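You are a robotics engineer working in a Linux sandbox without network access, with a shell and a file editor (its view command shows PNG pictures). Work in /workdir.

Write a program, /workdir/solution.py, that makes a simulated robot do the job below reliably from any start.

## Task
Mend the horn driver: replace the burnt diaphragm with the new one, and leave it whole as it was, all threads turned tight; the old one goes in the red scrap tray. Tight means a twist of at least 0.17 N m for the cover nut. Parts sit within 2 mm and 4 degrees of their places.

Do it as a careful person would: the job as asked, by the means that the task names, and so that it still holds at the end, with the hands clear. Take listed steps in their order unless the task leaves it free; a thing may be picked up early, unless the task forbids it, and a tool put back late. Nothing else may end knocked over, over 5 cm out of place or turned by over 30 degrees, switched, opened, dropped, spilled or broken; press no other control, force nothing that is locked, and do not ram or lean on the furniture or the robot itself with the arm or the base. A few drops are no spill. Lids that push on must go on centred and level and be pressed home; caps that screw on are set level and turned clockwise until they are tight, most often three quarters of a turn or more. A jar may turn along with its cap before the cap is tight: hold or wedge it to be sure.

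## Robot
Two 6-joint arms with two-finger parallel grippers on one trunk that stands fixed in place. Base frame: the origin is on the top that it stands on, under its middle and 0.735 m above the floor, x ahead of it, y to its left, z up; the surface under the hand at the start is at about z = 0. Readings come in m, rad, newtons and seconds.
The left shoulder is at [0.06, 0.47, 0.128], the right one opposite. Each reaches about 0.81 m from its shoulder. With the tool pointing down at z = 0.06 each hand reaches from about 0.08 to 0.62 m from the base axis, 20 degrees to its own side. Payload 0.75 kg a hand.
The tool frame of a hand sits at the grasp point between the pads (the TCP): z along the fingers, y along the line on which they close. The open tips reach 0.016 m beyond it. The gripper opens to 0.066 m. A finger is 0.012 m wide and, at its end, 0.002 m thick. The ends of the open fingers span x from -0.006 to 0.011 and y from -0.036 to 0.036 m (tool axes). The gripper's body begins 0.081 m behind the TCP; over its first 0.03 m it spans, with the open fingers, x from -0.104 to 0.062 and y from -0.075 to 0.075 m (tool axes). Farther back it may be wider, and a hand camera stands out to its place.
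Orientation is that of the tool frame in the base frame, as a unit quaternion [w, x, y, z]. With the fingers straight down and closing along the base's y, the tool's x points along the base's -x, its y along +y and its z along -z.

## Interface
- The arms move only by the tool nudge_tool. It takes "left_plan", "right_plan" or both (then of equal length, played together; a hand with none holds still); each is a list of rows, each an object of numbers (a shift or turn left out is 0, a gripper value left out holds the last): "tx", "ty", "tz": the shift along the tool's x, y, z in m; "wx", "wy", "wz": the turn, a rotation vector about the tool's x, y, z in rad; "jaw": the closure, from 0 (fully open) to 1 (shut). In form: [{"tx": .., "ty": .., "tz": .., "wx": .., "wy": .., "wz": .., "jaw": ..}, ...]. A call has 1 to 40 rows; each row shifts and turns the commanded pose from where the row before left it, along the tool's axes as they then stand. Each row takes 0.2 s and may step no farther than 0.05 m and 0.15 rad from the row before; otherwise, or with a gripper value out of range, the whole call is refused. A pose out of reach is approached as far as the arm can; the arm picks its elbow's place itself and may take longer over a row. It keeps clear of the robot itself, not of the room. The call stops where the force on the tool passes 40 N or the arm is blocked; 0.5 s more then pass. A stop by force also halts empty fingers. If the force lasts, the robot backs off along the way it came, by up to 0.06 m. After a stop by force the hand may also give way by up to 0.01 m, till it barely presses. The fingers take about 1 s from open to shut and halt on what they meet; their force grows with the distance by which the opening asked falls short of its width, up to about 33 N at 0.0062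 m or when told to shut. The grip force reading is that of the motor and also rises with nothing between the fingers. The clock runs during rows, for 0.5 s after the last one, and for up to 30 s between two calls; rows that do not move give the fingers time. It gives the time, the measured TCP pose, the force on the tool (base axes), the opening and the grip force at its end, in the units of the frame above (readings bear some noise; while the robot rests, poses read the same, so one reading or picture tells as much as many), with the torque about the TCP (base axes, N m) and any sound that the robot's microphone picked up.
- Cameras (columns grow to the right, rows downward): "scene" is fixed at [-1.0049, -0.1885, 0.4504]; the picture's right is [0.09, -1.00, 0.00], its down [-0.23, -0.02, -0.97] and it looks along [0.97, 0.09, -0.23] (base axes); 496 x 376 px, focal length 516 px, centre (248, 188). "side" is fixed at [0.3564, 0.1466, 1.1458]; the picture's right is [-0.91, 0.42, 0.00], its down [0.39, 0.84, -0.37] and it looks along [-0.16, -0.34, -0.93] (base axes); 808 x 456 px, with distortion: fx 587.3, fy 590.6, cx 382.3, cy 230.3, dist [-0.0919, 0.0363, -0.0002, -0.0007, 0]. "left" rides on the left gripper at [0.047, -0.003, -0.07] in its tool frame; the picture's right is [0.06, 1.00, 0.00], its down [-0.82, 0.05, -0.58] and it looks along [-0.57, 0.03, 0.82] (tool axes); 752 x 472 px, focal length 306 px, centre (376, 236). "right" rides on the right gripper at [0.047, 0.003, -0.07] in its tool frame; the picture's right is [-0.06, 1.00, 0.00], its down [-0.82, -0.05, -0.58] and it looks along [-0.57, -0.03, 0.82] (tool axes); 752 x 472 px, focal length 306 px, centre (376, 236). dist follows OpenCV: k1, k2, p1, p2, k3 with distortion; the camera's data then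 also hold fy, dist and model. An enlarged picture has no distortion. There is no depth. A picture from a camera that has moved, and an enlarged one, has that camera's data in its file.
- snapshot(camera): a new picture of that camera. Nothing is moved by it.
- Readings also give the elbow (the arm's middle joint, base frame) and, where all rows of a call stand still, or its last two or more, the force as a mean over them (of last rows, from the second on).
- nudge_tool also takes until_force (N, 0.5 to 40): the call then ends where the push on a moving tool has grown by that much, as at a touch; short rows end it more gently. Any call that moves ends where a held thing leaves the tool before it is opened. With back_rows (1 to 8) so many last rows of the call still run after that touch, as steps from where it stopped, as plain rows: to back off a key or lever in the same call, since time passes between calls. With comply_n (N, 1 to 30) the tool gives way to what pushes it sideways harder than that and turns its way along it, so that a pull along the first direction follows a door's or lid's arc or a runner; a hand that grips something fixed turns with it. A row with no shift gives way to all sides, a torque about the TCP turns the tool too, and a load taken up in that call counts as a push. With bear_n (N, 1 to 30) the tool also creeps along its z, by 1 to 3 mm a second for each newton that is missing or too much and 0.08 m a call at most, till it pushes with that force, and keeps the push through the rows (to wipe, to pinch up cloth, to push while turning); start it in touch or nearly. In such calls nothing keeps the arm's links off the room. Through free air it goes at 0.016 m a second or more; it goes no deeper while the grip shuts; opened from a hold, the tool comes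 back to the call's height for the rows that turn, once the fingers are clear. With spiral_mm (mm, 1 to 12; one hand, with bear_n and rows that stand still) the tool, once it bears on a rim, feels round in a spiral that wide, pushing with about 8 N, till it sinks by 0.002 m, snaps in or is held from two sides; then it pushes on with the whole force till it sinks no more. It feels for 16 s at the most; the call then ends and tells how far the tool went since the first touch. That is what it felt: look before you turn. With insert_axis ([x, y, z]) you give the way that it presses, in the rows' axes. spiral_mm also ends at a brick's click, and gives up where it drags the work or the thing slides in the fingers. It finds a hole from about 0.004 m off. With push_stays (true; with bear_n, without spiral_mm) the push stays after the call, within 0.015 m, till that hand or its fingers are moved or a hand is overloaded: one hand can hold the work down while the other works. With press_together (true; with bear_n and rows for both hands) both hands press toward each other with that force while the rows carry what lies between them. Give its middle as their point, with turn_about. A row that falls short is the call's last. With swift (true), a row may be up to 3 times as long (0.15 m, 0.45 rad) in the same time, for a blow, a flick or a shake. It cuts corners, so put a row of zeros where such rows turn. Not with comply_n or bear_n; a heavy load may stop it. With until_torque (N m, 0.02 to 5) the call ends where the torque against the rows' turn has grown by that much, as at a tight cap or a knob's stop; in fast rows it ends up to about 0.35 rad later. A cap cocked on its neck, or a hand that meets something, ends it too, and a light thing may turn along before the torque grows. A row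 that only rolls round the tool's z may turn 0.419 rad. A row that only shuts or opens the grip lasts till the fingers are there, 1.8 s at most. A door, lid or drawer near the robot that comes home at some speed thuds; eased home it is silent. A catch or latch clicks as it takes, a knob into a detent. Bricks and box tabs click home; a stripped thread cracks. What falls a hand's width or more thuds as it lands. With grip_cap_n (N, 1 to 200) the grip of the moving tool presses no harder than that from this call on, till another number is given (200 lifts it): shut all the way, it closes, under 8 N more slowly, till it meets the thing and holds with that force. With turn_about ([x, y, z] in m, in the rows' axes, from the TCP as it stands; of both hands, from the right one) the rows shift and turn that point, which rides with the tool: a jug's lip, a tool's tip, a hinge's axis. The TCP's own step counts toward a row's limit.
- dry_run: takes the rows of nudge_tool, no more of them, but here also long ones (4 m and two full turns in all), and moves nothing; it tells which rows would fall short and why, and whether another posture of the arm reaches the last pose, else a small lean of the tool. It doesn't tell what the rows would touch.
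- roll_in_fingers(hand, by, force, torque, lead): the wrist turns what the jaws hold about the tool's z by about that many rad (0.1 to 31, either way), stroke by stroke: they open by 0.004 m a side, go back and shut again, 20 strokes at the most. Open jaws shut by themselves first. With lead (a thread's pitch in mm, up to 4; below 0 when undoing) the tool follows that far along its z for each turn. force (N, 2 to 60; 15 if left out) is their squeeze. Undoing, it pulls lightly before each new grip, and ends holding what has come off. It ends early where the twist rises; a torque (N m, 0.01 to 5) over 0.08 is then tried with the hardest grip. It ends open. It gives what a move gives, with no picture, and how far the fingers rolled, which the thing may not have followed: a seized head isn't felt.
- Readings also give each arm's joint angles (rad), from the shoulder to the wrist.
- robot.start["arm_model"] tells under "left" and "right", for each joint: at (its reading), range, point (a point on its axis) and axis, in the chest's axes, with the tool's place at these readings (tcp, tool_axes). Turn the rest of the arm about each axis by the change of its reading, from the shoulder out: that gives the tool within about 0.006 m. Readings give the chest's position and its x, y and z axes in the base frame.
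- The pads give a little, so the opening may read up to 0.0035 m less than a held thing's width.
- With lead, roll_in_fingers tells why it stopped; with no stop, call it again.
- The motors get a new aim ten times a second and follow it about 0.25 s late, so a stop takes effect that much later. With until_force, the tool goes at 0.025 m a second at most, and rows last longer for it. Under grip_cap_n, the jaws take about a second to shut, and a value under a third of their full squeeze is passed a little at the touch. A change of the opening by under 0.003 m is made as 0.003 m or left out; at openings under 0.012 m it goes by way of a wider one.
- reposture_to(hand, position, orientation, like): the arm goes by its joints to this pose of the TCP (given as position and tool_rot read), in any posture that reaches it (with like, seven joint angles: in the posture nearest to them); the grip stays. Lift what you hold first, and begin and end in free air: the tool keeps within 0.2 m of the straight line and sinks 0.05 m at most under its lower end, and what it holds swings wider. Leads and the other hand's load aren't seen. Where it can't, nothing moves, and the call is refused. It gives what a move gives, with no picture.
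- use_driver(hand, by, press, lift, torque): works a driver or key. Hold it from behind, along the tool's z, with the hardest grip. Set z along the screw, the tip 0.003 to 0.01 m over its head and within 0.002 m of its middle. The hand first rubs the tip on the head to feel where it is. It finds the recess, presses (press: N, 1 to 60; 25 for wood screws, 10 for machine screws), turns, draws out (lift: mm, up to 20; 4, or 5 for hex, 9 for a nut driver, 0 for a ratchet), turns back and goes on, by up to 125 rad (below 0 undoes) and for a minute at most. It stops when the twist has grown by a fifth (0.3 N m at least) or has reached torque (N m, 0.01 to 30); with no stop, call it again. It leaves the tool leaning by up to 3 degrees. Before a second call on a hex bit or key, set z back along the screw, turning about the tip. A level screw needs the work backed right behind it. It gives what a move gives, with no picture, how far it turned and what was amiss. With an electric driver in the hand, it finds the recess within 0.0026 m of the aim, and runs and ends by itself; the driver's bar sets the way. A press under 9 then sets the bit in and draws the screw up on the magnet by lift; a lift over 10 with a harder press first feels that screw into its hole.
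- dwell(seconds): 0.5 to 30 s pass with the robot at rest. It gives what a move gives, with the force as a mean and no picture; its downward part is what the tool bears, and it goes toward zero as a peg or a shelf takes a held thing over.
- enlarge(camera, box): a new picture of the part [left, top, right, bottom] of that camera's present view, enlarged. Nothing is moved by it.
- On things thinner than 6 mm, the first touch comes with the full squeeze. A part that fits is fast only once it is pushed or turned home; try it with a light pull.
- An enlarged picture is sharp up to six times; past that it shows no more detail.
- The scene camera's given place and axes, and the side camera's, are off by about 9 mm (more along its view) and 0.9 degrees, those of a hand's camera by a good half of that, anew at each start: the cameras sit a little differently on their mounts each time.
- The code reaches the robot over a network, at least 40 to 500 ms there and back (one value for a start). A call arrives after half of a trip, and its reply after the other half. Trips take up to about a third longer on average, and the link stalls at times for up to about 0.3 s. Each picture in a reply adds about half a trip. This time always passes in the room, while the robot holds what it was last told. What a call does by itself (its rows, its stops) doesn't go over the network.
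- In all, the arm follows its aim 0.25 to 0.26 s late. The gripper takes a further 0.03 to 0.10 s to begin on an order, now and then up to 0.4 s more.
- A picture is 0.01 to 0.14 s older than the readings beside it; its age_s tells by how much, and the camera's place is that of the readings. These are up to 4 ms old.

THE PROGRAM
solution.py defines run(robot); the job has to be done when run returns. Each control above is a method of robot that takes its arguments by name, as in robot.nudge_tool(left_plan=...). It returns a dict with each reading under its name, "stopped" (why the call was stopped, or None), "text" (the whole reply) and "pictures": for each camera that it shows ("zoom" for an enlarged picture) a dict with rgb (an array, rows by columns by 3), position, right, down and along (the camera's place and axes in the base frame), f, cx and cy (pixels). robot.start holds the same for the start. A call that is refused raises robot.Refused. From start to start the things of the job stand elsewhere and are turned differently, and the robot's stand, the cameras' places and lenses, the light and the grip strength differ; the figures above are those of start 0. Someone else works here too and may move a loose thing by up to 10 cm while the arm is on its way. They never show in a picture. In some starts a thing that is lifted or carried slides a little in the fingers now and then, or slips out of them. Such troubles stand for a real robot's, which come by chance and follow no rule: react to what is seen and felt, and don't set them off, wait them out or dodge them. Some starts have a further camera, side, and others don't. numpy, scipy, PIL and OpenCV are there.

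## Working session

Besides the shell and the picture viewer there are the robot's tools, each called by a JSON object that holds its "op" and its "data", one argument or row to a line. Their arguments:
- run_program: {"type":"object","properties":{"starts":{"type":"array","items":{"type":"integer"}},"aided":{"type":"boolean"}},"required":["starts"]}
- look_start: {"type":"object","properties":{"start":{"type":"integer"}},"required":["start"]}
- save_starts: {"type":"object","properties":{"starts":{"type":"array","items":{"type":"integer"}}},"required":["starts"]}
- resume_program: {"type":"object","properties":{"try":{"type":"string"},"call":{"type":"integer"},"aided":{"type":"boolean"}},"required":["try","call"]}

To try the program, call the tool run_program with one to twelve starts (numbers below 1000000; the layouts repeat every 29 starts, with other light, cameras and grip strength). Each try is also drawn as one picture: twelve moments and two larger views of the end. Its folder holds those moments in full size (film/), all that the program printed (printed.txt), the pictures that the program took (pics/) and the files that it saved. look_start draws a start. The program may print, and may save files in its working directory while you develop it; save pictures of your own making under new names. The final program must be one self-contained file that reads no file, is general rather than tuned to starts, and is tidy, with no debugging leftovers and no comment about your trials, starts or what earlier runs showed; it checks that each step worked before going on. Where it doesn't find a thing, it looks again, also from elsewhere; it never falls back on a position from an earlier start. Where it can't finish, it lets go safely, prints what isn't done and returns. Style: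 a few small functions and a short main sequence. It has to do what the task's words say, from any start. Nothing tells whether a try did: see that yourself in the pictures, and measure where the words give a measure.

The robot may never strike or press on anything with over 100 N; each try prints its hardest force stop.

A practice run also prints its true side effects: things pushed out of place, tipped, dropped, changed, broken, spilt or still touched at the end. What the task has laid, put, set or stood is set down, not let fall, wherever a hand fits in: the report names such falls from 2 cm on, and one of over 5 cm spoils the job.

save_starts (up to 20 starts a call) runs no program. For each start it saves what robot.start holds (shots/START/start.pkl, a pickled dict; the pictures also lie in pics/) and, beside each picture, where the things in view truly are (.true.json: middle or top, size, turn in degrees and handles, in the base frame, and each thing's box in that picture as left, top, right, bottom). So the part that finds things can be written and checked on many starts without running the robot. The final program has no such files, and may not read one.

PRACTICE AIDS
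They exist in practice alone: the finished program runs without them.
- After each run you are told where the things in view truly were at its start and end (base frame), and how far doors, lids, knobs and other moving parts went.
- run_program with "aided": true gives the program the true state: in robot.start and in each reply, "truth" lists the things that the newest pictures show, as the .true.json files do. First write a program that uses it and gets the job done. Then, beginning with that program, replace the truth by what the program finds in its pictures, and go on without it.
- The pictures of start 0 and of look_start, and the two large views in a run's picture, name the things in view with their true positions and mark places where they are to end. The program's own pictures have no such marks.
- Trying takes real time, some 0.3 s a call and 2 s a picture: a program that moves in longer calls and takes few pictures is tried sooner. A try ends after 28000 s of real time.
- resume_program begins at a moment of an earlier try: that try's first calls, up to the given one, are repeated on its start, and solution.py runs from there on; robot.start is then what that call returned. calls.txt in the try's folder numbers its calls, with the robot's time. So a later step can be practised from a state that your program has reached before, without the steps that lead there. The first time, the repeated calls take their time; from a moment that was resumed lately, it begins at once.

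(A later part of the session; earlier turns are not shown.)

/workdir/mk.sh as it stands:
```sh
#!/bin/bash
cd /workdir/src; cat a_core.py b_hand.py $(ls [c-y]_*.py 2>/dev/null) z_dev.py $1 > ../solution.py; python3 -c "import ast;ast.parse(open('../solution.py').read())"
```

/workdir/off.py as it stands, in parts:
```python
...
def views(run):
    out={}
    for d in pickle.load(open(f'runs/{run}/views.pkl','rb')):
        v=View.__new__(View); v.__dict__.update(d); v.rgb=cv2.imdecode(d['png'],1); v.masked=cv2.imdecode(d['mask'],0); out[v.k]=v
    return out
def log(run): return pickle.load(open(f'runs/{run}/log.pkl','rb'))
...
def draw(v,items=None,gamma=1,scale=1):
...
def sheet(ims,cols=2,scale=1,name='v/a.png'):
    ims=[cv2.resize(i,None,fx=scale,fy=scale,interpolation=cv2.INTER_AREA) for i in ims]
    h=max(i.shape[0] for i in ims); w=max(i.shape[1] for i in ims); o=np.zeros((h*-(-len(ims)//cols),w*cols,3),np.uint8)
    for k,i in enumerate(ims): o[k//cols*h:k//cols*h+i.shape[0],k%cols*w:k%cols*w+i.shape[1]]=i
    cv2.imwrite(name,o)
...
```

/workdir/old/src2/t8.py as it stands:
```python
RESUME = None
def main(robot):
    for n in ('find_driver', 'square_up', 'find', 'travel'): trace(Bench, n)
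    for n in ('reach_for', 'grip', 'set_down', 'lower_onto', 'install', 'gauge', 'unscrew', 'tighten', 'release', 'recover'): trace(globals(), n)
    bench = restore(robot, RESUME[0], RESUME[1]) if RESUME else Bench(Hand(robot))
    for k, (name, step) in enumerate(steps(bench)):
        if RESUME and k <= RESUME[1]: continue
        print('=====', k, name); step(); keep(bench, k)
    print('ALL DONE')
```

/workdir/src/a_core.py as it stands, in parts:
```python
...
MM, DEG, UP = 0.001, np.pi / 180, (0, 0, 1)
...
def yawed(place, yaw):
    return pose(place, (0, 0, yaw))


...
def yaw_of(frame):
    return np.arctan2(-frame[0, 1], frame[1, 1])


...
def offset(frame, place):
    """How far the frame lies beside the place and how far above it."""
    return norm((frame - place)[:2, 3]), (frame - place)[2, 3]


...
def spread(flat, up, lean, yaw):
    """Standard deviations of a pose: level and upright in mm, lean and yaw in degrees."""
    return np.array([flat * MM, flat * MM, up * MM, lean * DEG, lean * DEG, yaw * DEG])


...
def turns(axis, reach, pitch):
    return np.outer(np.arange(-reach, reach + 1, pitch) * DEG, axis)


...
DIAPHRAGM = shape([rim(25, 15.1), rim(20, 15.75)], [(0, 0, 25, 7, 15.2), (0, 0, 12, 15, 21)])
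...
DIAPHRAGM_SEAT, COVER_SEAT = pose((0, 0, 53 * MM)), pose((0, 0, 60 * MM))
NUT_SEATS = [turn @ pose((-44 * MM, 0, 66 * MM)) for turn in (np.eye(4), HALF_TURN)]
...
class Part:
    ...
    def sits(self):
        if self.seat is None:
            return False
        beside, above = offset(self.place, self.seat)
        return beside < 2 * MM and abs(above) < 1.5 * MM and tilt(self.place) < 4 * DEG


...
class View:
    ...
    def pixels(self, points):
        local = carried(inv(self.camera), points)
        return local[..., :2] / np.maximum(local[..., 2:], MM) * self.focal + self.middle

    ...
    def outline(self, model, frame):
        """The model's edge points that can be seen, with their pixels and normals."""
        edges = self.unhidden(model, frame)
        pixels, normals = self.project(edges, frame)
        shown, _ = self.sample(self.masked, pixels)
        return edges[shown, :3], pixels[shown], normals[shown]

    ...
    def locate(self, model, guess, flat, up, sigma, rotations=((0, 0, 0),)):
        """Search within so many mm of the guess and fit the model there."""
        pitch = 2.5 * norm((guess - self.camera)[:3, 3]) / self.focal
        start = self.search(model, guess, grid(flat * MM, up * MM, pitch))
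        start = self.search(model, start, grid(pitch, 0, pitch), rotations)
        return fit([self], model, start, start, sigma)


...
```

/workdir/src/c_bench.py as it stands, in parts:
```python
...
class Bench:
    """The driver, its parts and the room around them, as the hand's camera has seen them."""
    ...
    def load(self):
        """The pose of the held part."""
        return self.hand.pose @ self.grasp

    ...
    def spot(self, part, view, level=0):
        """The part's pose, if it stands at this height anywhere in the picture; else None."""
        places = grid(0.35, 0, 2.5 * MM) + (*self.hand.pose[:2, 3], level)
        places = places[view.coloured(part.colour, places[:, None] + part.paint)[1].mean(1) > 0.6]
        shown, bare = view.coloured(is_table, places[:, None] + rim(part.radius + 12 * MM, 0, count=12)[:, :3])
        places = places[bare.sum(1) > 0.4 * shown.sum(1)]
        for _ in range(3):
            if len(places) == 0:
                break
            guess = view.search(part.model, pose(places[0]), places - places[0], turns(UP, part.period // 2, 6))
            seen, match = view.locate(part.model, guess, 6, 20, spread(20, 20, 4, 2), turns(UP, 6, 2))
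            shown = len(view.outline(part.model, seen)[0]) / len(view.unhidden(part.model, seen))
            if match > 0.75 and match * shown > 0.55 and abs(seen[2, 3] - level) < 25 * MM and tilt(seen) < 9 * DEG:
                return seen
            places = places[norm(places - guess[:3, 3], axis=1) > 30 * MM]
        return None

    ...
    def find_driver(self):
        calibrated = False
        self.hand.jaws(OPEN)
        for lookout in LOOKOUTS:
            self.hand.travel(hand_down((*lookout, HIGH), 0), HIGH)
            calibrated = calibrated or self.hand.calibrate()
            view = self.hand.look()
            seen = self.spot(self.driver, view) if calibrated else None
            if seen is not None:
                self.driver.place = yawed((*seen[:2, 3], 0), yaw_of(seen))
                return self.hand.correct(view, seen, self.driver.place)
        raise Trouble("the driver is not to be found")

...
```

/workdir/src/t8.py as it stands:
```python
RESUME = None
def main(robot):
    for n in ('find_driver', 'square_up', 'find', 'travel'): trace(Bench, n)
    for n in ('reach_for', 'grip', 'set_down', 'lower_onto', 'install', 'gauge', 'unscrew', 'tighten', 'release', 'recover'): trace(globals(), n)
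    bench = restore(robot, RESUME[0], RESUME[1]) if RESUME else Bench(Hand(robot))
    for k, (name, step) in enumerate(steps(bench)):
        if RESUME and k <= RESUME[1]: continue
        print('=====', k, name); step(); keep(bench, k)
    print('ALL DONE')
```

View /workdir/runs/019_start4/film.png

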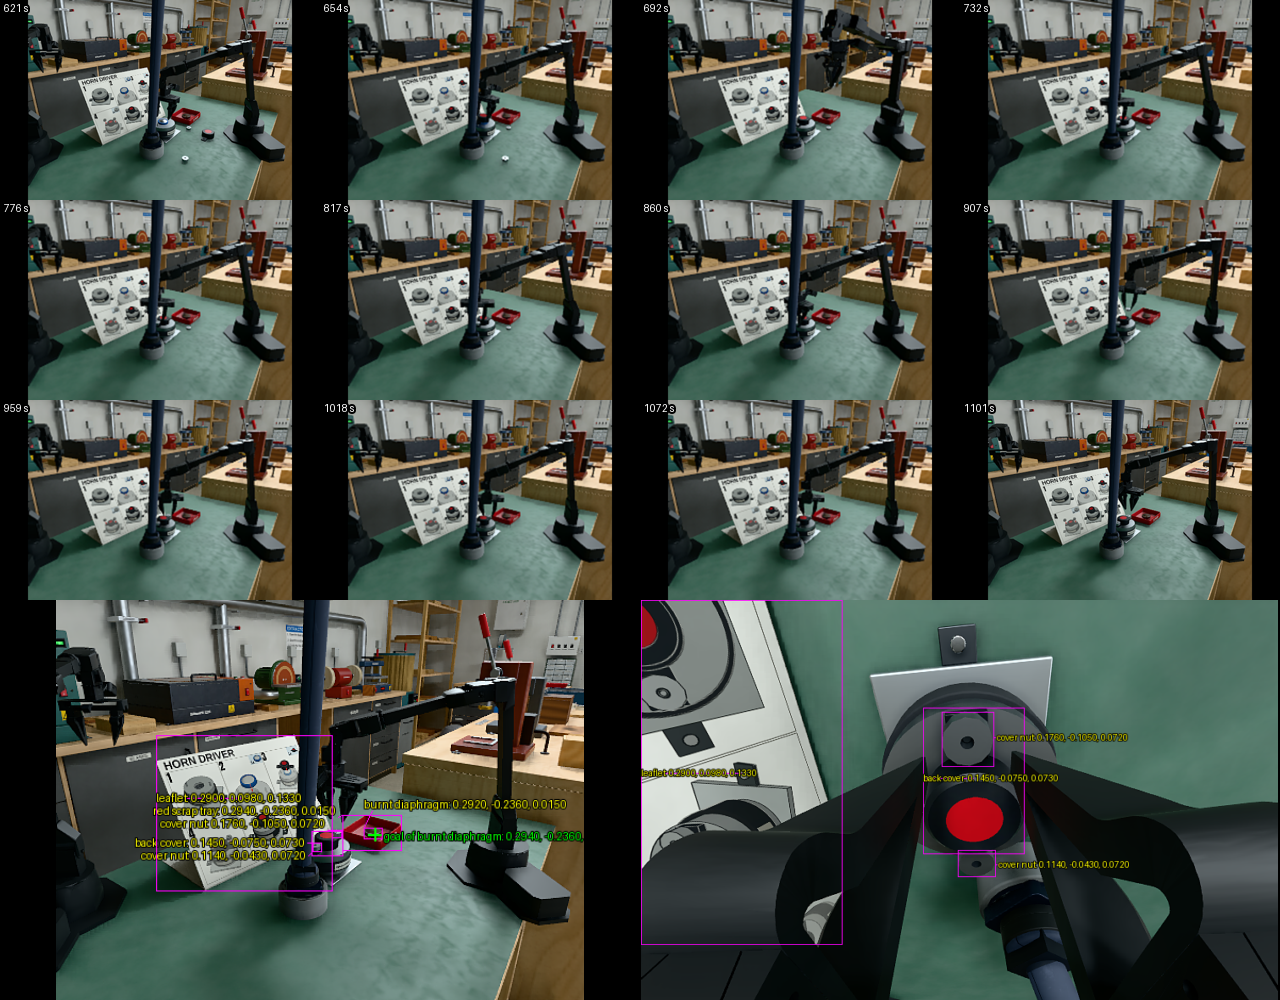

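```bash
cd /workdir && python3 - <<'E'
exec(open('off.py').read())
for run in ['016_start0','016_start26','017_start4']:
    f=sorted(glob.glob(f'runs/{run}/ck_*.pkl'))[-1]; s=pickle.load(open(f,'rb')); P=s['parts']; D=inv(P['driver']['place'])
    print(f,{n:((D@p['seat'])[:3,3]*1e3).round(1).tolist() for n,p in P.items() if p.get('seat') is not None})
E
grep -h "sees DIAPHRAGM\|sees COVER" runs/016_start0/trace.txt runs/016_start26/trace.txt | cut -c1-120 | head -40
```

```text
runs/016_start0/ck_5.pkl {'cover': [-0.8, -0.0, 59.9], 'burnt diaphragm': [0.7, 0.0, 52.3], 'new diaphragm': [0.7, 0.0, 52.3], 'first nut': [-44.3, -0.3, 66.8], 'second nut': [44.5, 0.0, 66.5]}
runs/016_start26/ck_4.pkl {'cover': [0.1, -0.0, 60.2], 'burnt diaphragm': [-0.4, 0.1, 52.9], 'new diaphragm': [-0.4, 0.1, 52.9], 'first nut': [-44.2, -0.1, 66.5], 'second nut': [44.1, -0.0, 66.1]}
runs/017_start4/ck_5.pkl {'cover': [0.1, 0.0, 60.2], 'burnt diaphragm': [-0.3, 0.0, 53.1], 'new diaphragm': [-0.3, 0.0, 53.1], 'first nut': [-44.1, -0.1, 66.2], 'second nut': [44.3, 0.2, 66.4]}
    215 sees COVER 15 0.79 [-0.41  0.42 -0.14] mm [-0.29 -0.14  0.66] deg at [ 214.84 -146.63   59.86]
    217 sees COVER 5 0.78 [0.07 0.01 0.01] mm [-0.02 -0.22  0.28] deg at [ 214.91 -146.62   59.87]
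    219 sees COVER 4 0.82 [-0.23  0.1   0.05] mm [ 0.29  0.45 -0.09] deg at [ 214.69 -146.52   59.92]
    231 sees COVER 6 0.89 [-0.94 -0.15  0.11] mm [-1.21 -0.    0.25] deg at [  54.46 -228.34    0.06]
    236 sees DIAPHRAGM 15 0.86 [ 0.2  -0.25 -0.55] mm [0.22 0.38 2.95] deg at [ 215.45 -147.3    52.45]
    240 sees DIAPHRAGM 5 0.77 [ 0.22 -0.13 -0.26] mm [ 0.32  0.25 -1.96] deg at [ 215.67 -147.43   52.19]
    243 sees DIAPHRAGM 4 0.69 [ 0.08 -0.07  0.09] mm [ 0.6  -0.15  2.23] deg at [ 215.75 -147.49   52.29]
    257 sees DIAPHRAGM 6 0.74 [0.26 0.94 0.12] mm [ 0.05 -0.15  1.01] deg at [ 366.11 -302.04    3.94]
    264 sees DIAPHRAGM 15 0.15 [-11.83 -13.11   0.59] mm [ 0.25 -0.15 -0.39] deg at [  31.74 -106.8     0.59]
    274 sees DIAPHRAGM 15 0.97 [ 1.67 -0.07 -0.39] mm [-0.76  0.13 -5.  ] deg at [ -23.68 -114.79   -0.39]
    278 sees DIAPHRAGM 5 0.86 [-0.1  -0.18 -0.64] mm [-0.49  0.29  0.89] deg at [ -23.78 -114.97   -1.03]
    281 sees DIAPHRAGM 4 0.73 [ 0.18  0.11 -0.01] mm [ 0.81  0.03 -3.7 ] deg at [ -23.6  -114.85   -1.04]
    295 sees DIAPHRAGM 6 0.65 [ 0.19 -0.07 -0.43] mm [ 1.6   0.42 -2.24] deg at [ 215.95 -146.67   52.52]
    301 sees COVER 15 0.85 [ 0.52 -0.63 -0.2 ] mm [-0.1  -1.38  0.61] deg at [  54.98 -228.97   -0.15]
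    304 sees COVER 5 0.85 [-0.11  0.71  0.15] mm [ 0.38  1.18 -0.57] deg at [  54.87 -228.26   -0.  ]
    307 sees COVER 4 0.81 [ 0.34 -0.1  -0.18] mm [-0.16 -0.17 -0.23] deg at [  55.22 -228.36   -0.19]
    130 sees COVER 15 0.79 [ 0.09 -0.11  0.36] mm [-0.06 -0.16  0.11] deg at [ 211.84 -142.88   60.36]
    134 sees COVER 5 0.89 [ 0.    0.02 -0.1 ] mm [ 0.09  0.07 -0.19] deg at [ 211.84 -142.86   60.26]
    136 sees COVER 4 0.9 [-0.01 -0.02 -0.05] mm [-0.07  0.03  0.02] deg at [ 211.83 -142.89   60.21]
    148 sees COVER 6 0.84 [-0.56 -0.34  0.17] mm [-0.46  0.03  0.38] deg at [  84.53 -269.98    0.44]
    153 sees DIAPHRAGM 15 0.92 [-0.03  0.11 -0.13] mm [-0.07 -0.42  0.09] deg at [ 211.72 -142.66   52.87]
    155 sees DIAPHRAGM 5 0.93 [-0.16  0.19  0.03] mm [0.39 0.55 1.6 ] deg at [ 211.56 -142.47   52.89]
    157 sees DIAPHRAGM 4 0.82 [-0.04  0.06 -0.01] mm [-0.12 -0.04  0.67] deg at [ 211.52 -142.41   52.88]
    171 sees DIAPHRAGM 6 0.92 [ 0.61  0.2  -0.04] mm [-0.24 -1.06  1.59] deg at [ 365.8  -305.5     4.09]
    177 sees DIAPHRAGM 15 0.47 [ 2.03 -1.51  0.23] mm [ 0.11 -0.76 -2.65] deg at [ 354.68 -151.78    0.23]
    181 sees DIAPHRAGM 15 0.93 [-0.47  0.24  0.03] mm [ 0.12 -0.61 -2.67] deg at [ 353.92 -151.34    0.03]
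    184 sees DIAPHRAGM 5 0.96 [ 0.02 -0.38 -0.26] mm [0.03 0.22 2.53] deg at [ 353.94 -151.72   -0.23]
    186 sees DIAPHRAGM 4 0.26 [-0.24  0.21  0.26] mm [-0.19  0.16 13.63] deg at [ 353.7  -151.52    0.03]
    192 sees DIAPHRAGM 15 1.0 [ 0.03 -0.04 -0.07] mm [ 0.04 -0.4   1.04] deg at [ 354.36 -151.62   -0.07]
    195 sees DIAPHRAGM 5 1.0 [-0.35  0.11 -0.01] mm [ 0.2   0.09 -0.83] deg at [ 354.01 -151.51   -0.08]
    197 sees DIAPHRAGM 4 0.77 [-0.08 -0.28  0.21] mm [-0.26 -0.14  0.66] deg at [ 353.93 -151.79    0.13]
    211 sees DIAPHRAGM 6 0.52 [ 0.22 -0.3  -0.59] mm [ 0.88  0.39 14.53] deg at [ 212.08 -142.57   52.31]
```

```bash
cd /workdir && python3 - <<'E'
exec(open('off.py').read())
QUIET=True
ims=[]
for run,ks in [('016_start26',(186,197,211)),('016_start0',(243,281,295)),('017_start4',(234,237,252))]:
    V=views(run)
    for k in ks:
        v=V[k]; fs=[(n,f,m) for n,f,m,w in v.fits if n=='DIAPHRAGM' or n=='other']
        f=v.camera@fs[-1][1]; f2,m2=v.locate(DIAPHRAGM,f,4,4,spread(4,5,2,2)); print(run,k,round(fs[-1][2],2),round(m2,2),len(v.outline(DIAPHRAGM,f2)[0]))
        im=draw(v,[(DIAPHRAGM,f2)],gamma=.7); c=v.pixels(f[:3,3]).astype(int); x0=max(c[0]-200,0); y0=max(c[1]-190,0); ims.append(im[y0:y0+330,x0:x0+400])
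sheet(ims,3,1.2)
E
```

```text
016_start26 186 0.26 0.93 96
016_start26 197 0.77 0.97 96
016_start26 211 0.52 0.85 96
016_start0 243 0.69 0.85 96
016_start0 281 0.73 0.88 96
016_start0 295 0.65 0.83 96
017_start4 234 0.97 0.97 96
017_start4 237 0.96 0.96 96
017_start4 252 0.8 0.8 96
```

View /workdir/v/a.png

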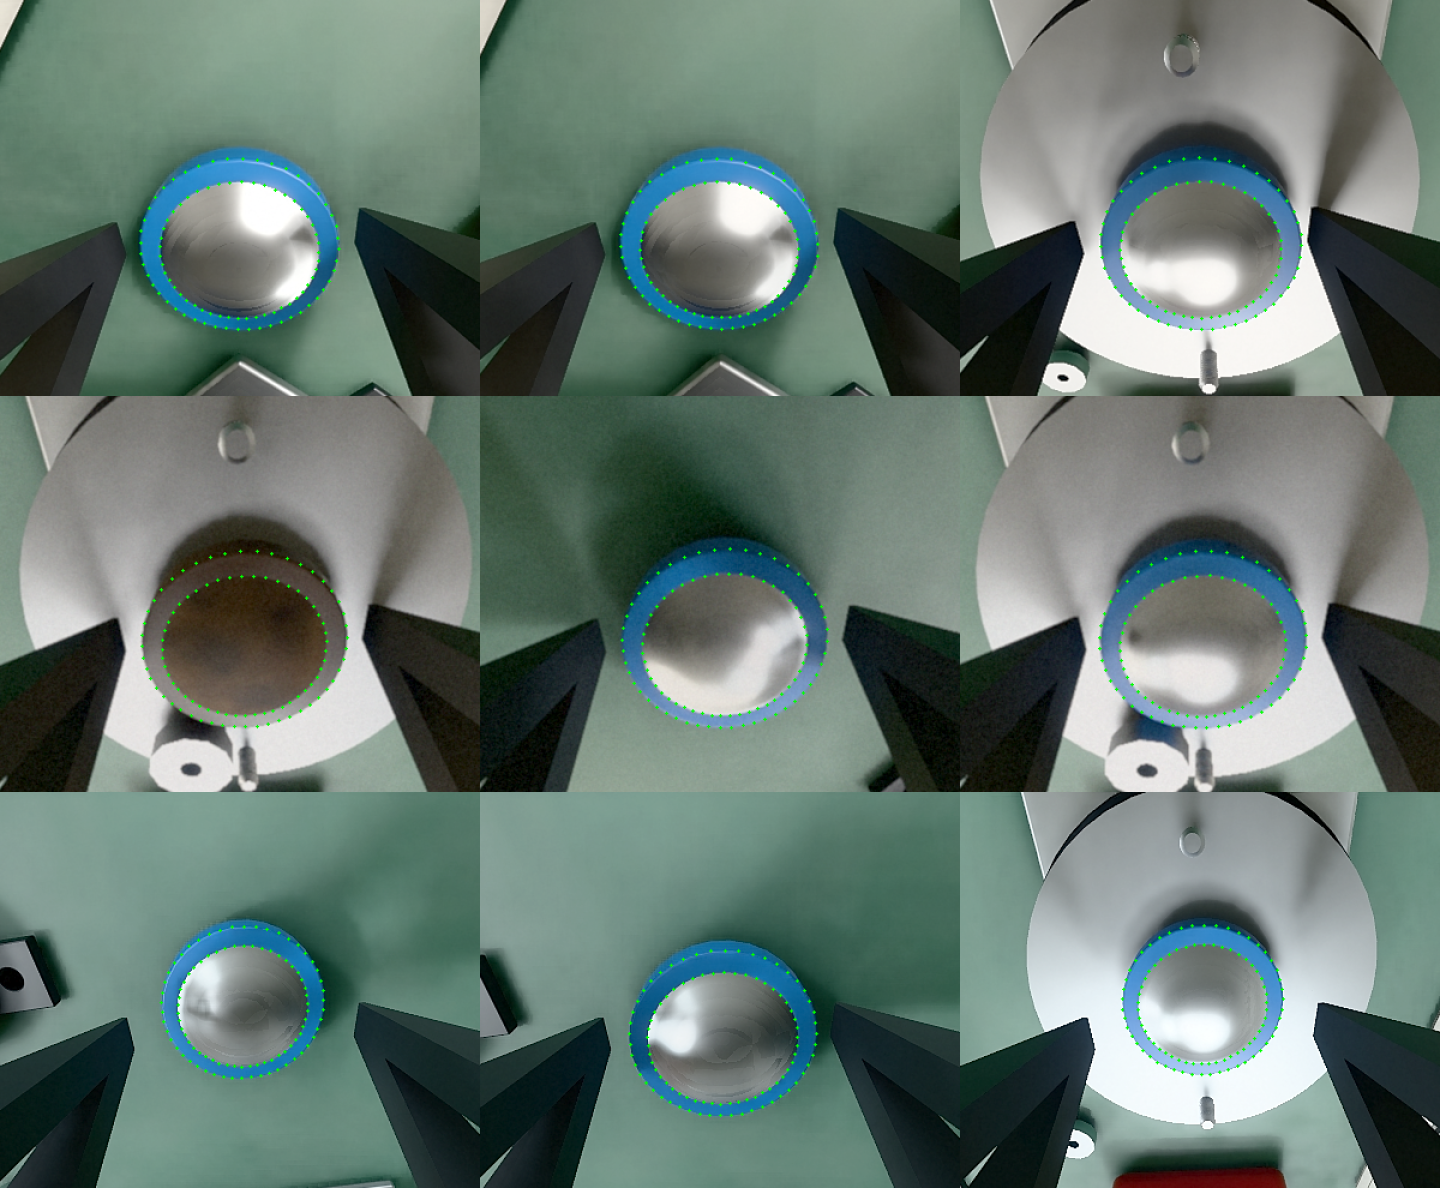

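{"op": "run_program", "data": {
  "starts": [31,41,52,63,74,85],
  "aided": true
}}

```text
start 31: the program ran to its end; ended at 42 s after 26 calls; force stops 0; side effects: none; picture: runs/020_start31/film.png
truly, at the start (base frame, m): new diaphragm middle [0.096, -0.213, 0.011], turned 26.0 degrees; back cover middle [0.145, -0.074, 0.073], turned -45.0 degrees; cover nut middle [0.114, -0.043, 0.072], turned -45.0 degrees; cover nut middle [0.176, -0.105, 0.072], turned -45.0 degrees; red scrap tray top [0.293, -0.237, 0.004], turned -45.0 degrees; red scrap tray middle [0.293, -0.237, 0.015], turned -45.0 degrees; leaflet middle [0.363, 0.055, 0.133], turned -49.0 degrees
truly, at the end (base frame, m): new diaphragm middle [0.096, -0.213, 0.011], turned 26.0 degrees; back cover middle [0.145, -0.074, 0.073], turned -45.0 degrees; cover nut middle [0.114, -0.043, 0.072], turned -45.0 degrees; cover nut middle [0.176, -0.105, 0.072], turned -45.0 degrees; red scrap tray top [0.293, -0.237, 0.004], turned -45.0 degrees; leaflet middle [0.363, 0.055, 0.133], turned -49.0 degrees; red scrap tray middle [0.293, -0.237, 0.015], turned -45.0 degrees
25 find RAISED TypeError("unsupported operand type(s) for -: 'NoneType' and 'float'") t 41.0 [ 80.47 -87.6  308.88] yaw 15 F [0.6, -6.4, -5.7] gap 0.0
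===== 0 find the parts real 0 cpu 0
FAILED find the parts

start 41: the program ran to its end; ended at 52 s after 30 calls; force stops 0; side effects: none; picture: runs/020_start41/film.png
truly, at the start (base frame, m): new diaphragm middle [0.044, -0.125, 0.011], turned -153.0 degrees; back cover middle [0.145, -0.074, 0.073], turned -45.0 degrees; cover nut middle [0.114, -0.043, 0.072], turned -45.0 degrees; cover nut middle [0.176, -0.105, 0.072], turned -45.0 degrees; red scrap tray top [0.293, -0.237, 0.004], turned -45.0 degrees; red scrap tray middle [0.293, -0.237, 0.015], turned -45.0 degrees; leaflet middle [0.398, 0.01, 0.133], turned -33.0 degrees
truly, at the end (base frame, m): new diaphragm middle [0.044, -0.125, 0.011], turned -153.0 degrees; back cover middle [0.145, -0.074, 0.073], turned -45.0 degrees; cover nut middle [0.114, -0.043, 0.072], turned -45.0 degrees; cover nut middle [0.176, -0.105, 0.072], turned -45.0 degrees; red scrap tray top [0.293, -0.237, 0.004], turned -45.0 degrees; red scrap tray middle [0.293, -0.237, 0.015], turned -45.0 degrees; leaflet middle [0.398, 0.01, 0.133], turned -33.0 degrees
29 find RAISED TypeError("unsupported operand type(s) for -: 'NoneType' and 'float'") t 50.5 [  83.34 -105.84  310.66] yaw 19 F [0.9, 7.3, 6.1] gap 0.
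===== 0 find the parts real 0 cpu 0
FAILED find the parts

start 52: the program ran to its end; ended at 49 s after 27 calls; force stops 0; side effects: none; picture: runs/020_start52/film.png
truly, at the start (base frame, m): new diaphragm middle [0.059, -0.182, 0.011], turned -81.0 degrees; back cover middle [0.145, -0.074, 0.073], turned -45.0 degrees; cover nut middle [0.114, -0.043, 0.072], turned -45.0 degrees; cover nut middle [0.176, -0.105, 0.072], turned -45.0 degrees; red scrap tray top [0.293, -0.237, 0.004], turned -45.0 degrees; red scrap tray middle [0.293, -0.237, 0.015], turned -45.0 degrees; leaflet middle [0.405, 0.039, 0.133], turned -50.0 degrees
truly, at the end (base frame, m): new diaphragm middle [0.059, -0.182, 0.011], turned -81.0 degrees; back cover middle [0.145, -0.074, 0.073], turned -45.0 degrees; cover nut middle [0.114, -0.043, 0.072], turned -45.0 degrees; cover nut middle [0.176, -0.105, 0.072], turned -45.0 degrees; red scrap tray top [0.293, -0.237, 0.004], turned -45.0 degrees; red scrap tray middle [0.293, -0.237, 0.015], turned -45.0 degrees; leaflet middle [0.405, 0.039, 0.133], turned -50.0 degrees
26 find RAISED TypeError("unsupported operand type(s) for -: 'NoneType' and 'float'") t 46.8 [ 74.52 -95.3  309.62] yaw 21 F [0.5, 8.3, 5.2] gap 0.066
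===== 0 find the parts real 0 cpu 0
FAILED find the parts

start 63: the program ran to its end; ended at 144 s after 43 calls; force stops 0; side effects: none; picture: runs/020_start63/film.png
truly, at the start (base frame, m): new diaphragm middle [0.069, -0.08, 0.011], turned 102.0 degrees; back cover middle [0.216, -0.145, 0.073], turned -45.0 degrees; cover nut middle [0.185, -0.114, 0.072], turned -45.0 degrees; cover nut middle [0.247, -0.176, 0.072], turned -45.0 degrees; red scrap tray top [0.364, -0.308, 0.004], turned -45.0 degrees; red scrap tray middle [0.364, -0.308, 0.015], turned -45.0 degrees
truly, at the end (base frame, m): new diaphragm middle [0.069, -0.08, 0.011], turned 102.0 degrees; back cover middle [0.216, -0.145, 0.073], turned -45.0 degrees; cover nut middle [0.185, -0.114, 0.072], turned -45.0 degrees; cover nut middle [0.247, -0.176, 0.072], turned -45.0 degrees; red scrap tray top [0.364, -0.308, 0.004], turned -45.0 degrees; leaflet middle [0.424, 0.007, 0.133], turned -47.0 degrees; red scrap tray middle [0.364, -0.308, 0.015], turned -45.0 degrees
42 find RAISED TypeError("unsupported operand type(s) for -: 'NoneType' and 'float'") t 142.0 [ 148.55 -145.37  310.18] yaw 2 F [1.7, 6.2, 4.3] gap 0.
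===== 0 find the parts real 0 cpu 0
FAILED find the parts

start 74: the program ran to its end; ended at 56 s after 27 calls; force stops 0; side effects: none; picture: runs/020_start74/film.png
truly, at the start (base frame, m): new diaphragm middle [0.095, -0.182, 0.011], turned 78.0 degrees; back cover middle [0.145, -0.074, 0.073], turned -45.0 degrees; cover nut middle [0.114, -0.043, 0.072], turned -45.0 degrees; cover nut middle [0.176, -0.105, 0.072], turned -45.0 degrees; red scrap tray top [0.293, -0.237, 0.004], turned -45.0 degrees; red scrap tray middle [0.293, -0.237, 0.015], turned -45.0 degrees
truly, at the end (base frame, m): new diaphragm middle [0.095, -0.182, 0.011], turned 78.0 degrees; back cover middle [0.145, -0.074, 0.073], turned -45.0 degrees; cover nut middle [0.114, -0.043, 0.072], turned -45.0 degrees; cover nut middle [0.176, -0.105, 0.072], turned -45.0 degrees; red scrap tray top [0.293, -0.237, 0.004], turned -45.0 degrees; leaflet middle [0.352, 0.025, 0.133], turned -38.0 degrees; red scrap tray middle [0.293, -0.237, 0.015], turned -45.0 degrees
26 find RAISED TypeError("unsupported operand type(s) for -: 'NoneType' and 'float'") t 53.5 [ 82.29 -91.3  310.67] yaw 18 F [0.8, 7.4, 5.3] gap 0.065
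===== 0 find the parts real 0 cpu 0
FAILED find the parts

start 85: the program ran to its end; ended at 53 s after 26 calls; force stops 0; side effects: none; picture: runs/020_start85/film.png
truly, at the start (base frame, m): new diaphragm middle [0.078, -0.175, 0.011], turned -63.0 degrees; back cover middle [0.216, -0.145, 0.073], turned -45.0 degrees; cover nut middle [0.185, -0.114, 0.072], turned -45.0 degrees; cover nut middle [0.247, -0.176, 0.072], turned -45.0 degrees; red scrap tray top [0.364, -0.308, 0.004], turned -45.0 degrees; red scrap tray middle [0.364, -0.308, 0.015], turned -45.0 degrees; leaflet middle [0.323, 0.056, 0.133], turned -61.0 degrees
truly, at the end (base frame, m): new diaphragm middle [0.078, -0.175, 0.011], turned -63.0 degrees; back cover middle [0.216, -0.145, 0.073], turned -45.0 degrees; cover nut middle [0.185, -0.114, 0.072], turned -45.0 degrees; cover nut middle [0.247, -0.176, 0.072], turned -45.0 degrees; red scrap tray top [0.364, -0.308, 0.004], turned -45.0 degrees; leaflet middle [0.323, 0.056, 0.133], turned -61.0 degrees; red scrap tray middle [0.364, -0.308, 0.015], turned -45.0 degrees
25 find RAISED TypeError("unsupported operand type(s) for -: 'NoneType' and 'float'") t 50.6 [ 141.96 -146.6   308.51] yaw 4 F [1.8, 6.6, 4.4] gap 0.0
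===== 0 find the parts real 0 cpu 0
FAILED find the parts
```

```bash
cd /workdir; tail -22 /tmp/mon.txt | awk 'NR%2==0'; sed -i 's/        if self.seat is None:/        if self.seat is None or self.place is None:/' src/a_core.py; grep -v "^ *File\|^ *[~^]\|Trace" runs/020_start63/trace.txt | cut -c1-170 | head -50; python3 - <<'E'
exec(open('off.py').read())
V=views('020_start63'); ks=sorted(V); print(ks)
sheet([draw(V[k]) for k in ks[:16]],4,.5)
E
```

```text
10:42:10 337 0.08 0.07 0.45 2/118 16178
10:42:50 393 0.04 0.06 0.43 2/122 16198
10:43:30 999 0.63 0.21 0.46 3/142 16250
10:44:11 604 0.68 0.29 0.48 2/129 16282
10:44:51 459 0.64 0.33 0.49 1/122 16321
10:45:31 529 0.64 0.37 0.49 2/122 16333
10:46:11 465 0.42 0.35 0.48 2/122 16345
10:46:51 471 0.37 0.34 0.47 2/122 16357
===== 0 find the parts real 0 cpu 0
    7 spot DRIVER 6 0.74 [-1.22 -3.47  1.02] mm [-1.69 -0.34 -1.13] deg at [ 220.28 -153.17    1.02]
    7 spot DRIVER 6 0.23 [ 2.    2.55 -6.08] mm [ 1.19  2.93 -1.  ] deg at [ 376.   -299.65   -6.08]
    7 spot DRIVER 6 0.24 [-11.01   6.9    9.85] mm [ 1.51  3.08 -0.66] deg at [ 327.99 -272.8     9.85]
    7 spot DRIVER 6 0.22 [11.41 -8.65 -6.68] mm [-6.5  -1.    4.13] deg at [ 460.41 -150.85   -6.68]
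    9 spot DRIVER 6 0.74 [ 1.54  0.16 -3.13] mm [-1.86 -0.12 -1.53] deg at [ 213.44 -155.44   -3.13]
    9 spot DRIVER 6 0.24 [10.26  6.47 -8.83] mm [ 0.1  -1.49 -0.07] deg at [ 349.66 -296.63   -8.83]
    9 spot DRIVER 6 0.16 [  6.89   2.92 -11.94] mm [ 1.55  1.87 -3.58] deg at [ 371.29 -327.68  -11.94]
    9 spot DRIVER 6 0.17 [-8.03 -7.07 17.19] mm [-5.79 -1.29 -4.97] deg at [ 318.87 -337.67   17.19]
    12 spot DRIVER 6 0.19 [-2.89  0.18 -1.67] mm [ 0.72  1.06 -1.71] deg at [ 348.11 -294.62   -1.67]
    12 spot DRIVER 6 0.17 [10.97  7.45 -8.52] mm [ 1.17 -1.79  6.15] deg at [ 461.97 -129.85   -8.52]
    12 spot DRIVER 6 0.25 [-3.66  2.93  6.67] mm [ 2.85  0.64 -0.28] deg at [ 374.84 -316.87    6.67]
    12 spot DRIVER 6 0.21 [-0.17  1.17  1.24] mm [ 2.4   0.86 -0.71] deg at [ 328.33 -273.63    1.24]
    14 spot DRIVER 6 0.26 [ 5.26  1.62 22.85] mm [-0.24 -1.38  4.54] deg at [ 355.36 -314.58   22.85]
    14 spot DRIVER 6 0.14 [  8.38   6.44 -19.16] mm [ 1.04 -1.85  3.82] deg at [ 333.48 -292.26  -19.16]
    14 spot DRIVER 6 0.22 [ 8.63  1.8  -8.57] mm [ 1.79 -2.28 -2.76] deg at [ 378.73 -341.9    -8.57]
    14 spot DRIVER 6 0.15 [ 1.18 -2.26  7.82] mm [ 1.19 -1.22  5.75] deg at [ 323.78 -338.46    7.82]
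    19 spot DRIVER 6 0.82 [ 0.29 -0.54  3.38] mm [-1.84 -0.55 -1.66] deg at [ 223.99 -154.44    3.38]
19 find_driver  t 105.2 [224.05 -28.81 309.05] yaw 0 F [1.2, 4.1, 3.3] gap 0.0659 err [ 2.85 -9.91  0.85] mm [ 1.85  0.53 -0.01] deg
29 square_up  t 119.8 [ 202.9  -172.6   310.65] yaw 62 F [-2.3, -4.9, -5.2] gap 0.0659 err [-0.    0.   -1.35] mm [ 1.71  0.51 -1.07] deg
31 travel  t 122.8 [ 185.4  -208.1   308.25] yaw 62 F [-1.2, -1.7, -1.9] gap 0.0659 err [-0.    0.   -1.35] mm [ 1.71  0.51 -1.07] deg
33 travel  t 126.1 [ 255.86 -204.86  306.26] yaw 122 F [-2.0, -3.3, -3.0] gap 0.0659 err [ 1.86  3.34 -1.34] mm [ 1.19  0.83 -1.1 ] deg
36 travel  t 130.3 [ 289.64 -143.07  307.3 ] yaw -178 F [-3.7, -5.3, -5.4] gap 0.0659 err [ 0.94  2.33 -1.4 ] mm [ 1.45  0.26 -1.14] deg
39 travel  t 138.9 [182.44 -86.72 307.96] yaw -58 F [-2.3, -7.7, -5.2] gap 0.0659 err [-0.96 -0.62 -0.64] mm [ 1.65  0.21 -0.92] deg
41 travel  t 142.0 [ 147.97 -148.26  312.27] yaw 2 F [1.7, 6.2, 4.3] gap 0.0659 err [-1.73 -4.26  0.67] mm [ 2.16  0.29 -1.02] deg
42 find RAISED TypeError("unsupported operand type(s) for -: 'NoneType' and 'float'") t 142.0 [ 148.55 -145.37  310.18] yaw 2 F [1.7, 6.2, 4.3] gap 0.0659 err [-1.15 -1.3
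    print('=====', k, name, 'real', round(time.time() - T0), 'cpu', round(time.process_time())); step(); keep(bench, k)
    self.find(part, views)
    try: out = f(*a, **k)
    seen = self.spot(part, view)
    places = self.candidates(part, view)
    places[:, 2] = self.footing(part, places)
    return relief(self.solids([part, *[other for other in self.parts if not other.sits]]))[cells_of(places)]
    beside, above = offset(self.place, self.seat)
    return norm((frame - place)[:2, 3]), (frame - place)[2, 3]
TypeError: unsupported operand type(s) for -: 'NoneType' and 'float'
FAILED find the parts
[5, 6, 7, 9, 12, 14, 19, 26, 29, 32, 34, 37, 40, 42]
```

View /workdir/v/a.png

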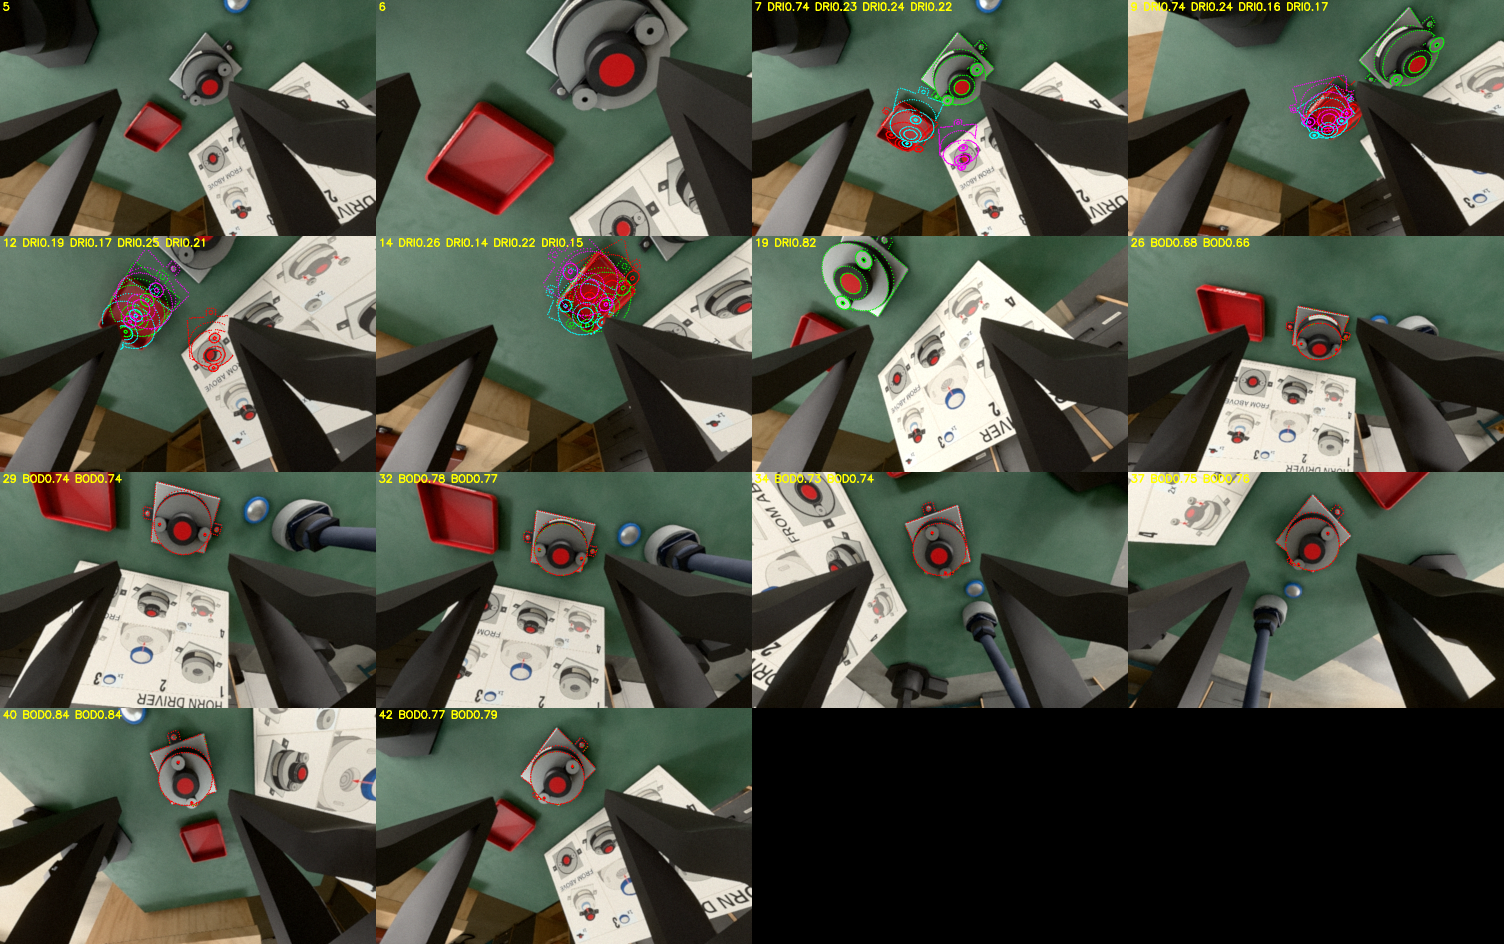

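```bash
cd /workdir && sed -i 's/if match > 0.75 and match \* shown > 0.55 and standing/if match > 0.62 and match * shown > 0.48 and standing/' src/c_bench.py && ./mk.sh t8.py && python3 - <<'E'
exec(open('/workdir/off.py').read())
QUIET=True
# dry check of the survey's finding on the saved views of the six starts
for run in sorted(glob.glob('runs/020_*')):
    run=run[5:]; V=views(run); L=log(run); ks=sorted(V); sv=[V[k] for k in ks if k>=ks[-1]-14 and V[k].fits and V[k].fits[0][0]=='BODY'][-5:]
    class H: shoulder=np.array([.06,-.47])
    b=Bench(H); v=sv[-1]; n,f,m,w=v.fits[0]; b.driver.place=yawed((*(v.camera@f)[:2,3],0),yaw_of(v.camera@f))
    for part, seat in zip((b.old, b.cover, *b.nuts), (DIAPHRAGM_SEAT, COVER_SEAT, *NUT_SEATS)): part.place, part.seat = b.driver.place @ seat, b.driver.place @ seat
    b.new.seat=b.old.seat
    for p in (b.new,b.tray):
        out=[]
        for v in sv:
            H.pose=v.camera@inv(v.mount); v.fits=[]; s=b.spot(p,v); out.append((None if s is None else (s[:2,3]*1e3).round().tolist(),round(max([m for n,f,m,w in v.fits]+[0]),2)))
        print(run,p.name[:4],out)
E
```

```text
020_start31 new  [(None, 0), ([103.0, -210.0], np.float64(1.0)), ([105.0, -208.0], np.float64(0.89)), ([104.0, -208.0], np.float64(0.95)), ([104.0, -209.0], np.float64(0.97))]
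020_start31 scra [([305.0, -229.0], np.float64(1.0)), (None, 0), ([303.0, -231.0], np.float64(1.0)), ([304.0, -231.0], np.float64(0.87)), (None, 0)]
020_start41 new  [([50.0, -133.0], np.float64(0.99)), ([51.0, -133.0], np.float64(0.92)), ([49.0, -132.0], np.float64(1.0)), ([50.0, -133.0], np.float64(1.0))]
020_start41 scra [(None, 0), ([298.0, -247.0], np.float64(1.0)), ([299.0, -246.0], np.float64(0.98)), ([268.0, -218.0], np.float64(0.74))]
020_start52 new  [([54.0, -177.0], np.float64(1.0)), ([55.0, -178.0], np.float64(0.98)), ([56.0, -177.0], np.float64(0.75)), ([54.0, -176.0], np.float64(0.98)), ([54.0, -177.0], np.float64(1.0))]
020_start52 scra [([285.0, -233.0], np.float64(1.0)), (None, 0), ([289.0, -235.0], np.float64(1.0)), ([290.0, -237.0], np.float64(0.95)), ([278.0, -231.0], np.float64(0.93))]
020_start63 new  [([73.0, -85.0], np.float64(0.9)), ([73.0, -84.0], np.float64(0.87)), ([74.0, -84.0], np.float64(0.8)), (None, 0), (None, 0)]
020_start63 scra [([370.0, -305.0], np.float64(1.0)), (None, 0), (None, 0), ([370.0, -307.0], np.float64(1.0)), ([365.0, -304.0], np.float64(0.99))]
020_start74 new  [([101.0, -180.0], np.float64(1.0)), ([101.0, -180.0], np.float64(1.0)), ([101.0, -181.0], np.float64(1.0)), ([102.0, -181.0], np.float64(1.0)), ([101.0, -181.0], np.float64(1.0))]
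020_start74 scra [([301.0, -232.0], np.float64(1.0)), (None, 0), ([300.0, -233.0], np.float64(1.0)), ([307.0, -240.0], np.float64(1.0)), (None, 0)]
020_start85 new  [([75.0, -173.0], np.float64(0.98)), ([75.0, -173.0], np.float64(0.97)), ([76.0, -174.0], np.float64(0.93)), ([74.0, -173.0], np.float64(1.0)), (None, 0)]
020_start85 scra [([362.0, -306.0], np.float64(1.0)), (None, 0), (None, np.float64(0.78)), ([362.0, -307.0], np.float64(0.9)), (None, np.float64(0.92))]
```

```bash
cd /workdir && python3 - <<'E'
def sub(f,a,b):
    s=open(f).read(); assert s.count(a)==1,(f,a,s.count(a)); open(f,'w').write(s.replace(a,b))
B='src/c_bench.py'
sub(B,'''    def spot(self, part, view):
        """The part's pose, if it stands anywhere in the picture; else None."""''','''    def spot(self, part, view, depth=4):
        """The part's pose, if it stands anywhere in the picture, its height known within so many mm; else None."""''')
sub(B,"view.locate(part.model, guess, 6, 20, spread(20, 20, 4, 2), turns(UP, 6, 2))","view.locate(part.model, guess, 6, depth, spread(20, depth, 4, 2), turns(UP, 6, 2))")
sub(B,"abs(offset(seen, guess)[1]) < 25 * MM and","abs(offset(seen, guess)[1]) < (depth + 6) * MM and")
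sub(B,"self.spot(self.driver, view)","self.spot(self.driver, view, 20)")
E
cat > /tmp/sv.py <<'E'
exec(open('/workdir/off.py').read())
QUIET=True
for run in sorted(glob.glob('runs/020_*')):
    run=run[5:]; V=views(run); L=log(run); ks=sorted(V); sv=[V[k] for k in ks if k>=ks[-1]-14 and V[k].fits and V[k].fits[0][0]=='BODY'][-5:]
    class H: shoulder=np.array([.06,-.47])
    b=Bench(H); v=sv[-1]; n,f,m,w=v.fits[0]; b.driver.place=yawed((*(v.camera@f)[:2,3],0),yaw_of(v.camera@f))
    for part, seat in zip((b.old, b.cover, *b.nuts), (DIAPHRAGM_SEAT, COVER_SEAT, *NUT_SEATS)): part.place, part.seat = b.driver.place @ seat, b.driver.place @ seat
    b.new.seat=b.old.seat
    for p in (b.new,b.tray,b.nuts[0]):
        out=[]
        for v in sv:
            H.pose=v.camera@inv(v.mount); v.fits=[]; s=b.spot(p,v); out.append(f"{None if s is None else (s[:3,3]*1e3).round().astype(int).tolist()} {[round(float(m),2) for n,f,m,w in v.fits]}")
        print(run,p.name[:4],' | '.join(out))
E
time python3 /tmp/sv.py
```

```text
020_start31 new  None [] | [103, -210, -1] [1.0] | [104, -210, 0] [0.89] | [103, -208, 0] [0.95] | [104, -209, -1] [0.97]
020_start31 scra [301, -228, -1] [1.0] | None [] | [302, -228, -2] [1.0] | [303, -229, -7] [0.89] | None []
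020_start31 firs [118, -40, 68] [0.97] | [119, -40, 68] [0.94, 0.83] | [119, -40, 68] [0.91] | [119, -40, 69] [0.92] | [117, -41, 70] [0.75]
020_start41 new  [50, -133, 0] [0.99] | [50, -133, 1] [0.92] | [49, -132, 1] [1.0] | [50, -133, 0] [1.0]
020_start41 scra None [] | [298, -246, -3] [1.0] | [299, -246, -3] [0.98] | [269, -218, 3] [0.71]
020_start41 firs [120, -52, 67] [0.98, 0.92] | [120, -52, 67] [0.25, 0.95] | [120, -52, 68] [1.0] | [119, -52, 68] [0.81]
020_start52 new  [54, -177, 1] [1.0] | [54, -178, 0] [0.98] | [55, -178, 1] [0.74] | [54, -177, 1] [0.98] | [54, -177, 0] [1.0]
020_start52 scra [286, -233, 1] [0.59, 1.0] | None [] | [289, -234, -3] [1.0] | [290, -236, -7] [0.95] | [274, -220, -1] [0.81]
020_start52 firs [111, -41, 68] [0.8] | [111, -41, 68] [0.84, 0.84] | [111, -40, 68] [0.86] | [111, -40, 69] [0.8] | [110, -41, 69] [0.78]
020_start63 new  [73, -84, 3] [0.89] | [73, -84, 1] [0.87] | [72, -84, 1] [0.79] | None [] | None []
020_start63 scra [369, -305, -3] [1.0] | None [] | None [] | [370, -306, -6] [1.0] | [366, -304, 0] [0.99]
020_start63 firs [187, -117, 69] [0.66] | [188, -116, 67] [0.81, 0.73] | [187, -116, 67] [0.75, 0.8] | [187, -116, 69] [0.84] | [186, -116, 71] [0.81]
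020_start74 new  [101, -180, -2] [1.0] | [101, -180, -1] [1.0] | [101, -181, 0] [1.0] | [101, -181, -2] [0.99] | [101, -181, -2] [1.0]
020_start74 scra [300, -232, -2] [1.0] | None [] | [300, -232, -2] [1.0] | [288, -204, 0] [1.0, 0.91, 1.0, 0.63] | None []
020_start74 firs [118, -41, 67] [0.97] | [119, -41, 66] [1.0] | [119, -41, 67] [0.98] | [119, -41, 68] [1.0] | [118, -41, 68] [0.94]
020_start85 new  [75, -173, 0] [0.98] | [75, -173, 0] [0.99] | [75, -174, 0] [0.93] | [74, -173, 0] [1.0] | None []
020_start85 scra [362, -306, -4] [1.0] | None [] | None [0.76] | [362, -307, -5] [0.9] | None [0.55, 0.91, 0.36]
020_start85 firs [181, -114, 68] [0.95] | [181, -113, 67] [0.91, 0.88] | [181, -113, 67] [0.25, 0.97] | [182, -113, 68] [1.0] | [181, -113, 69] [0.95]
real	0m53.216s
user	0m46.693s
sys	0m6.690s
```

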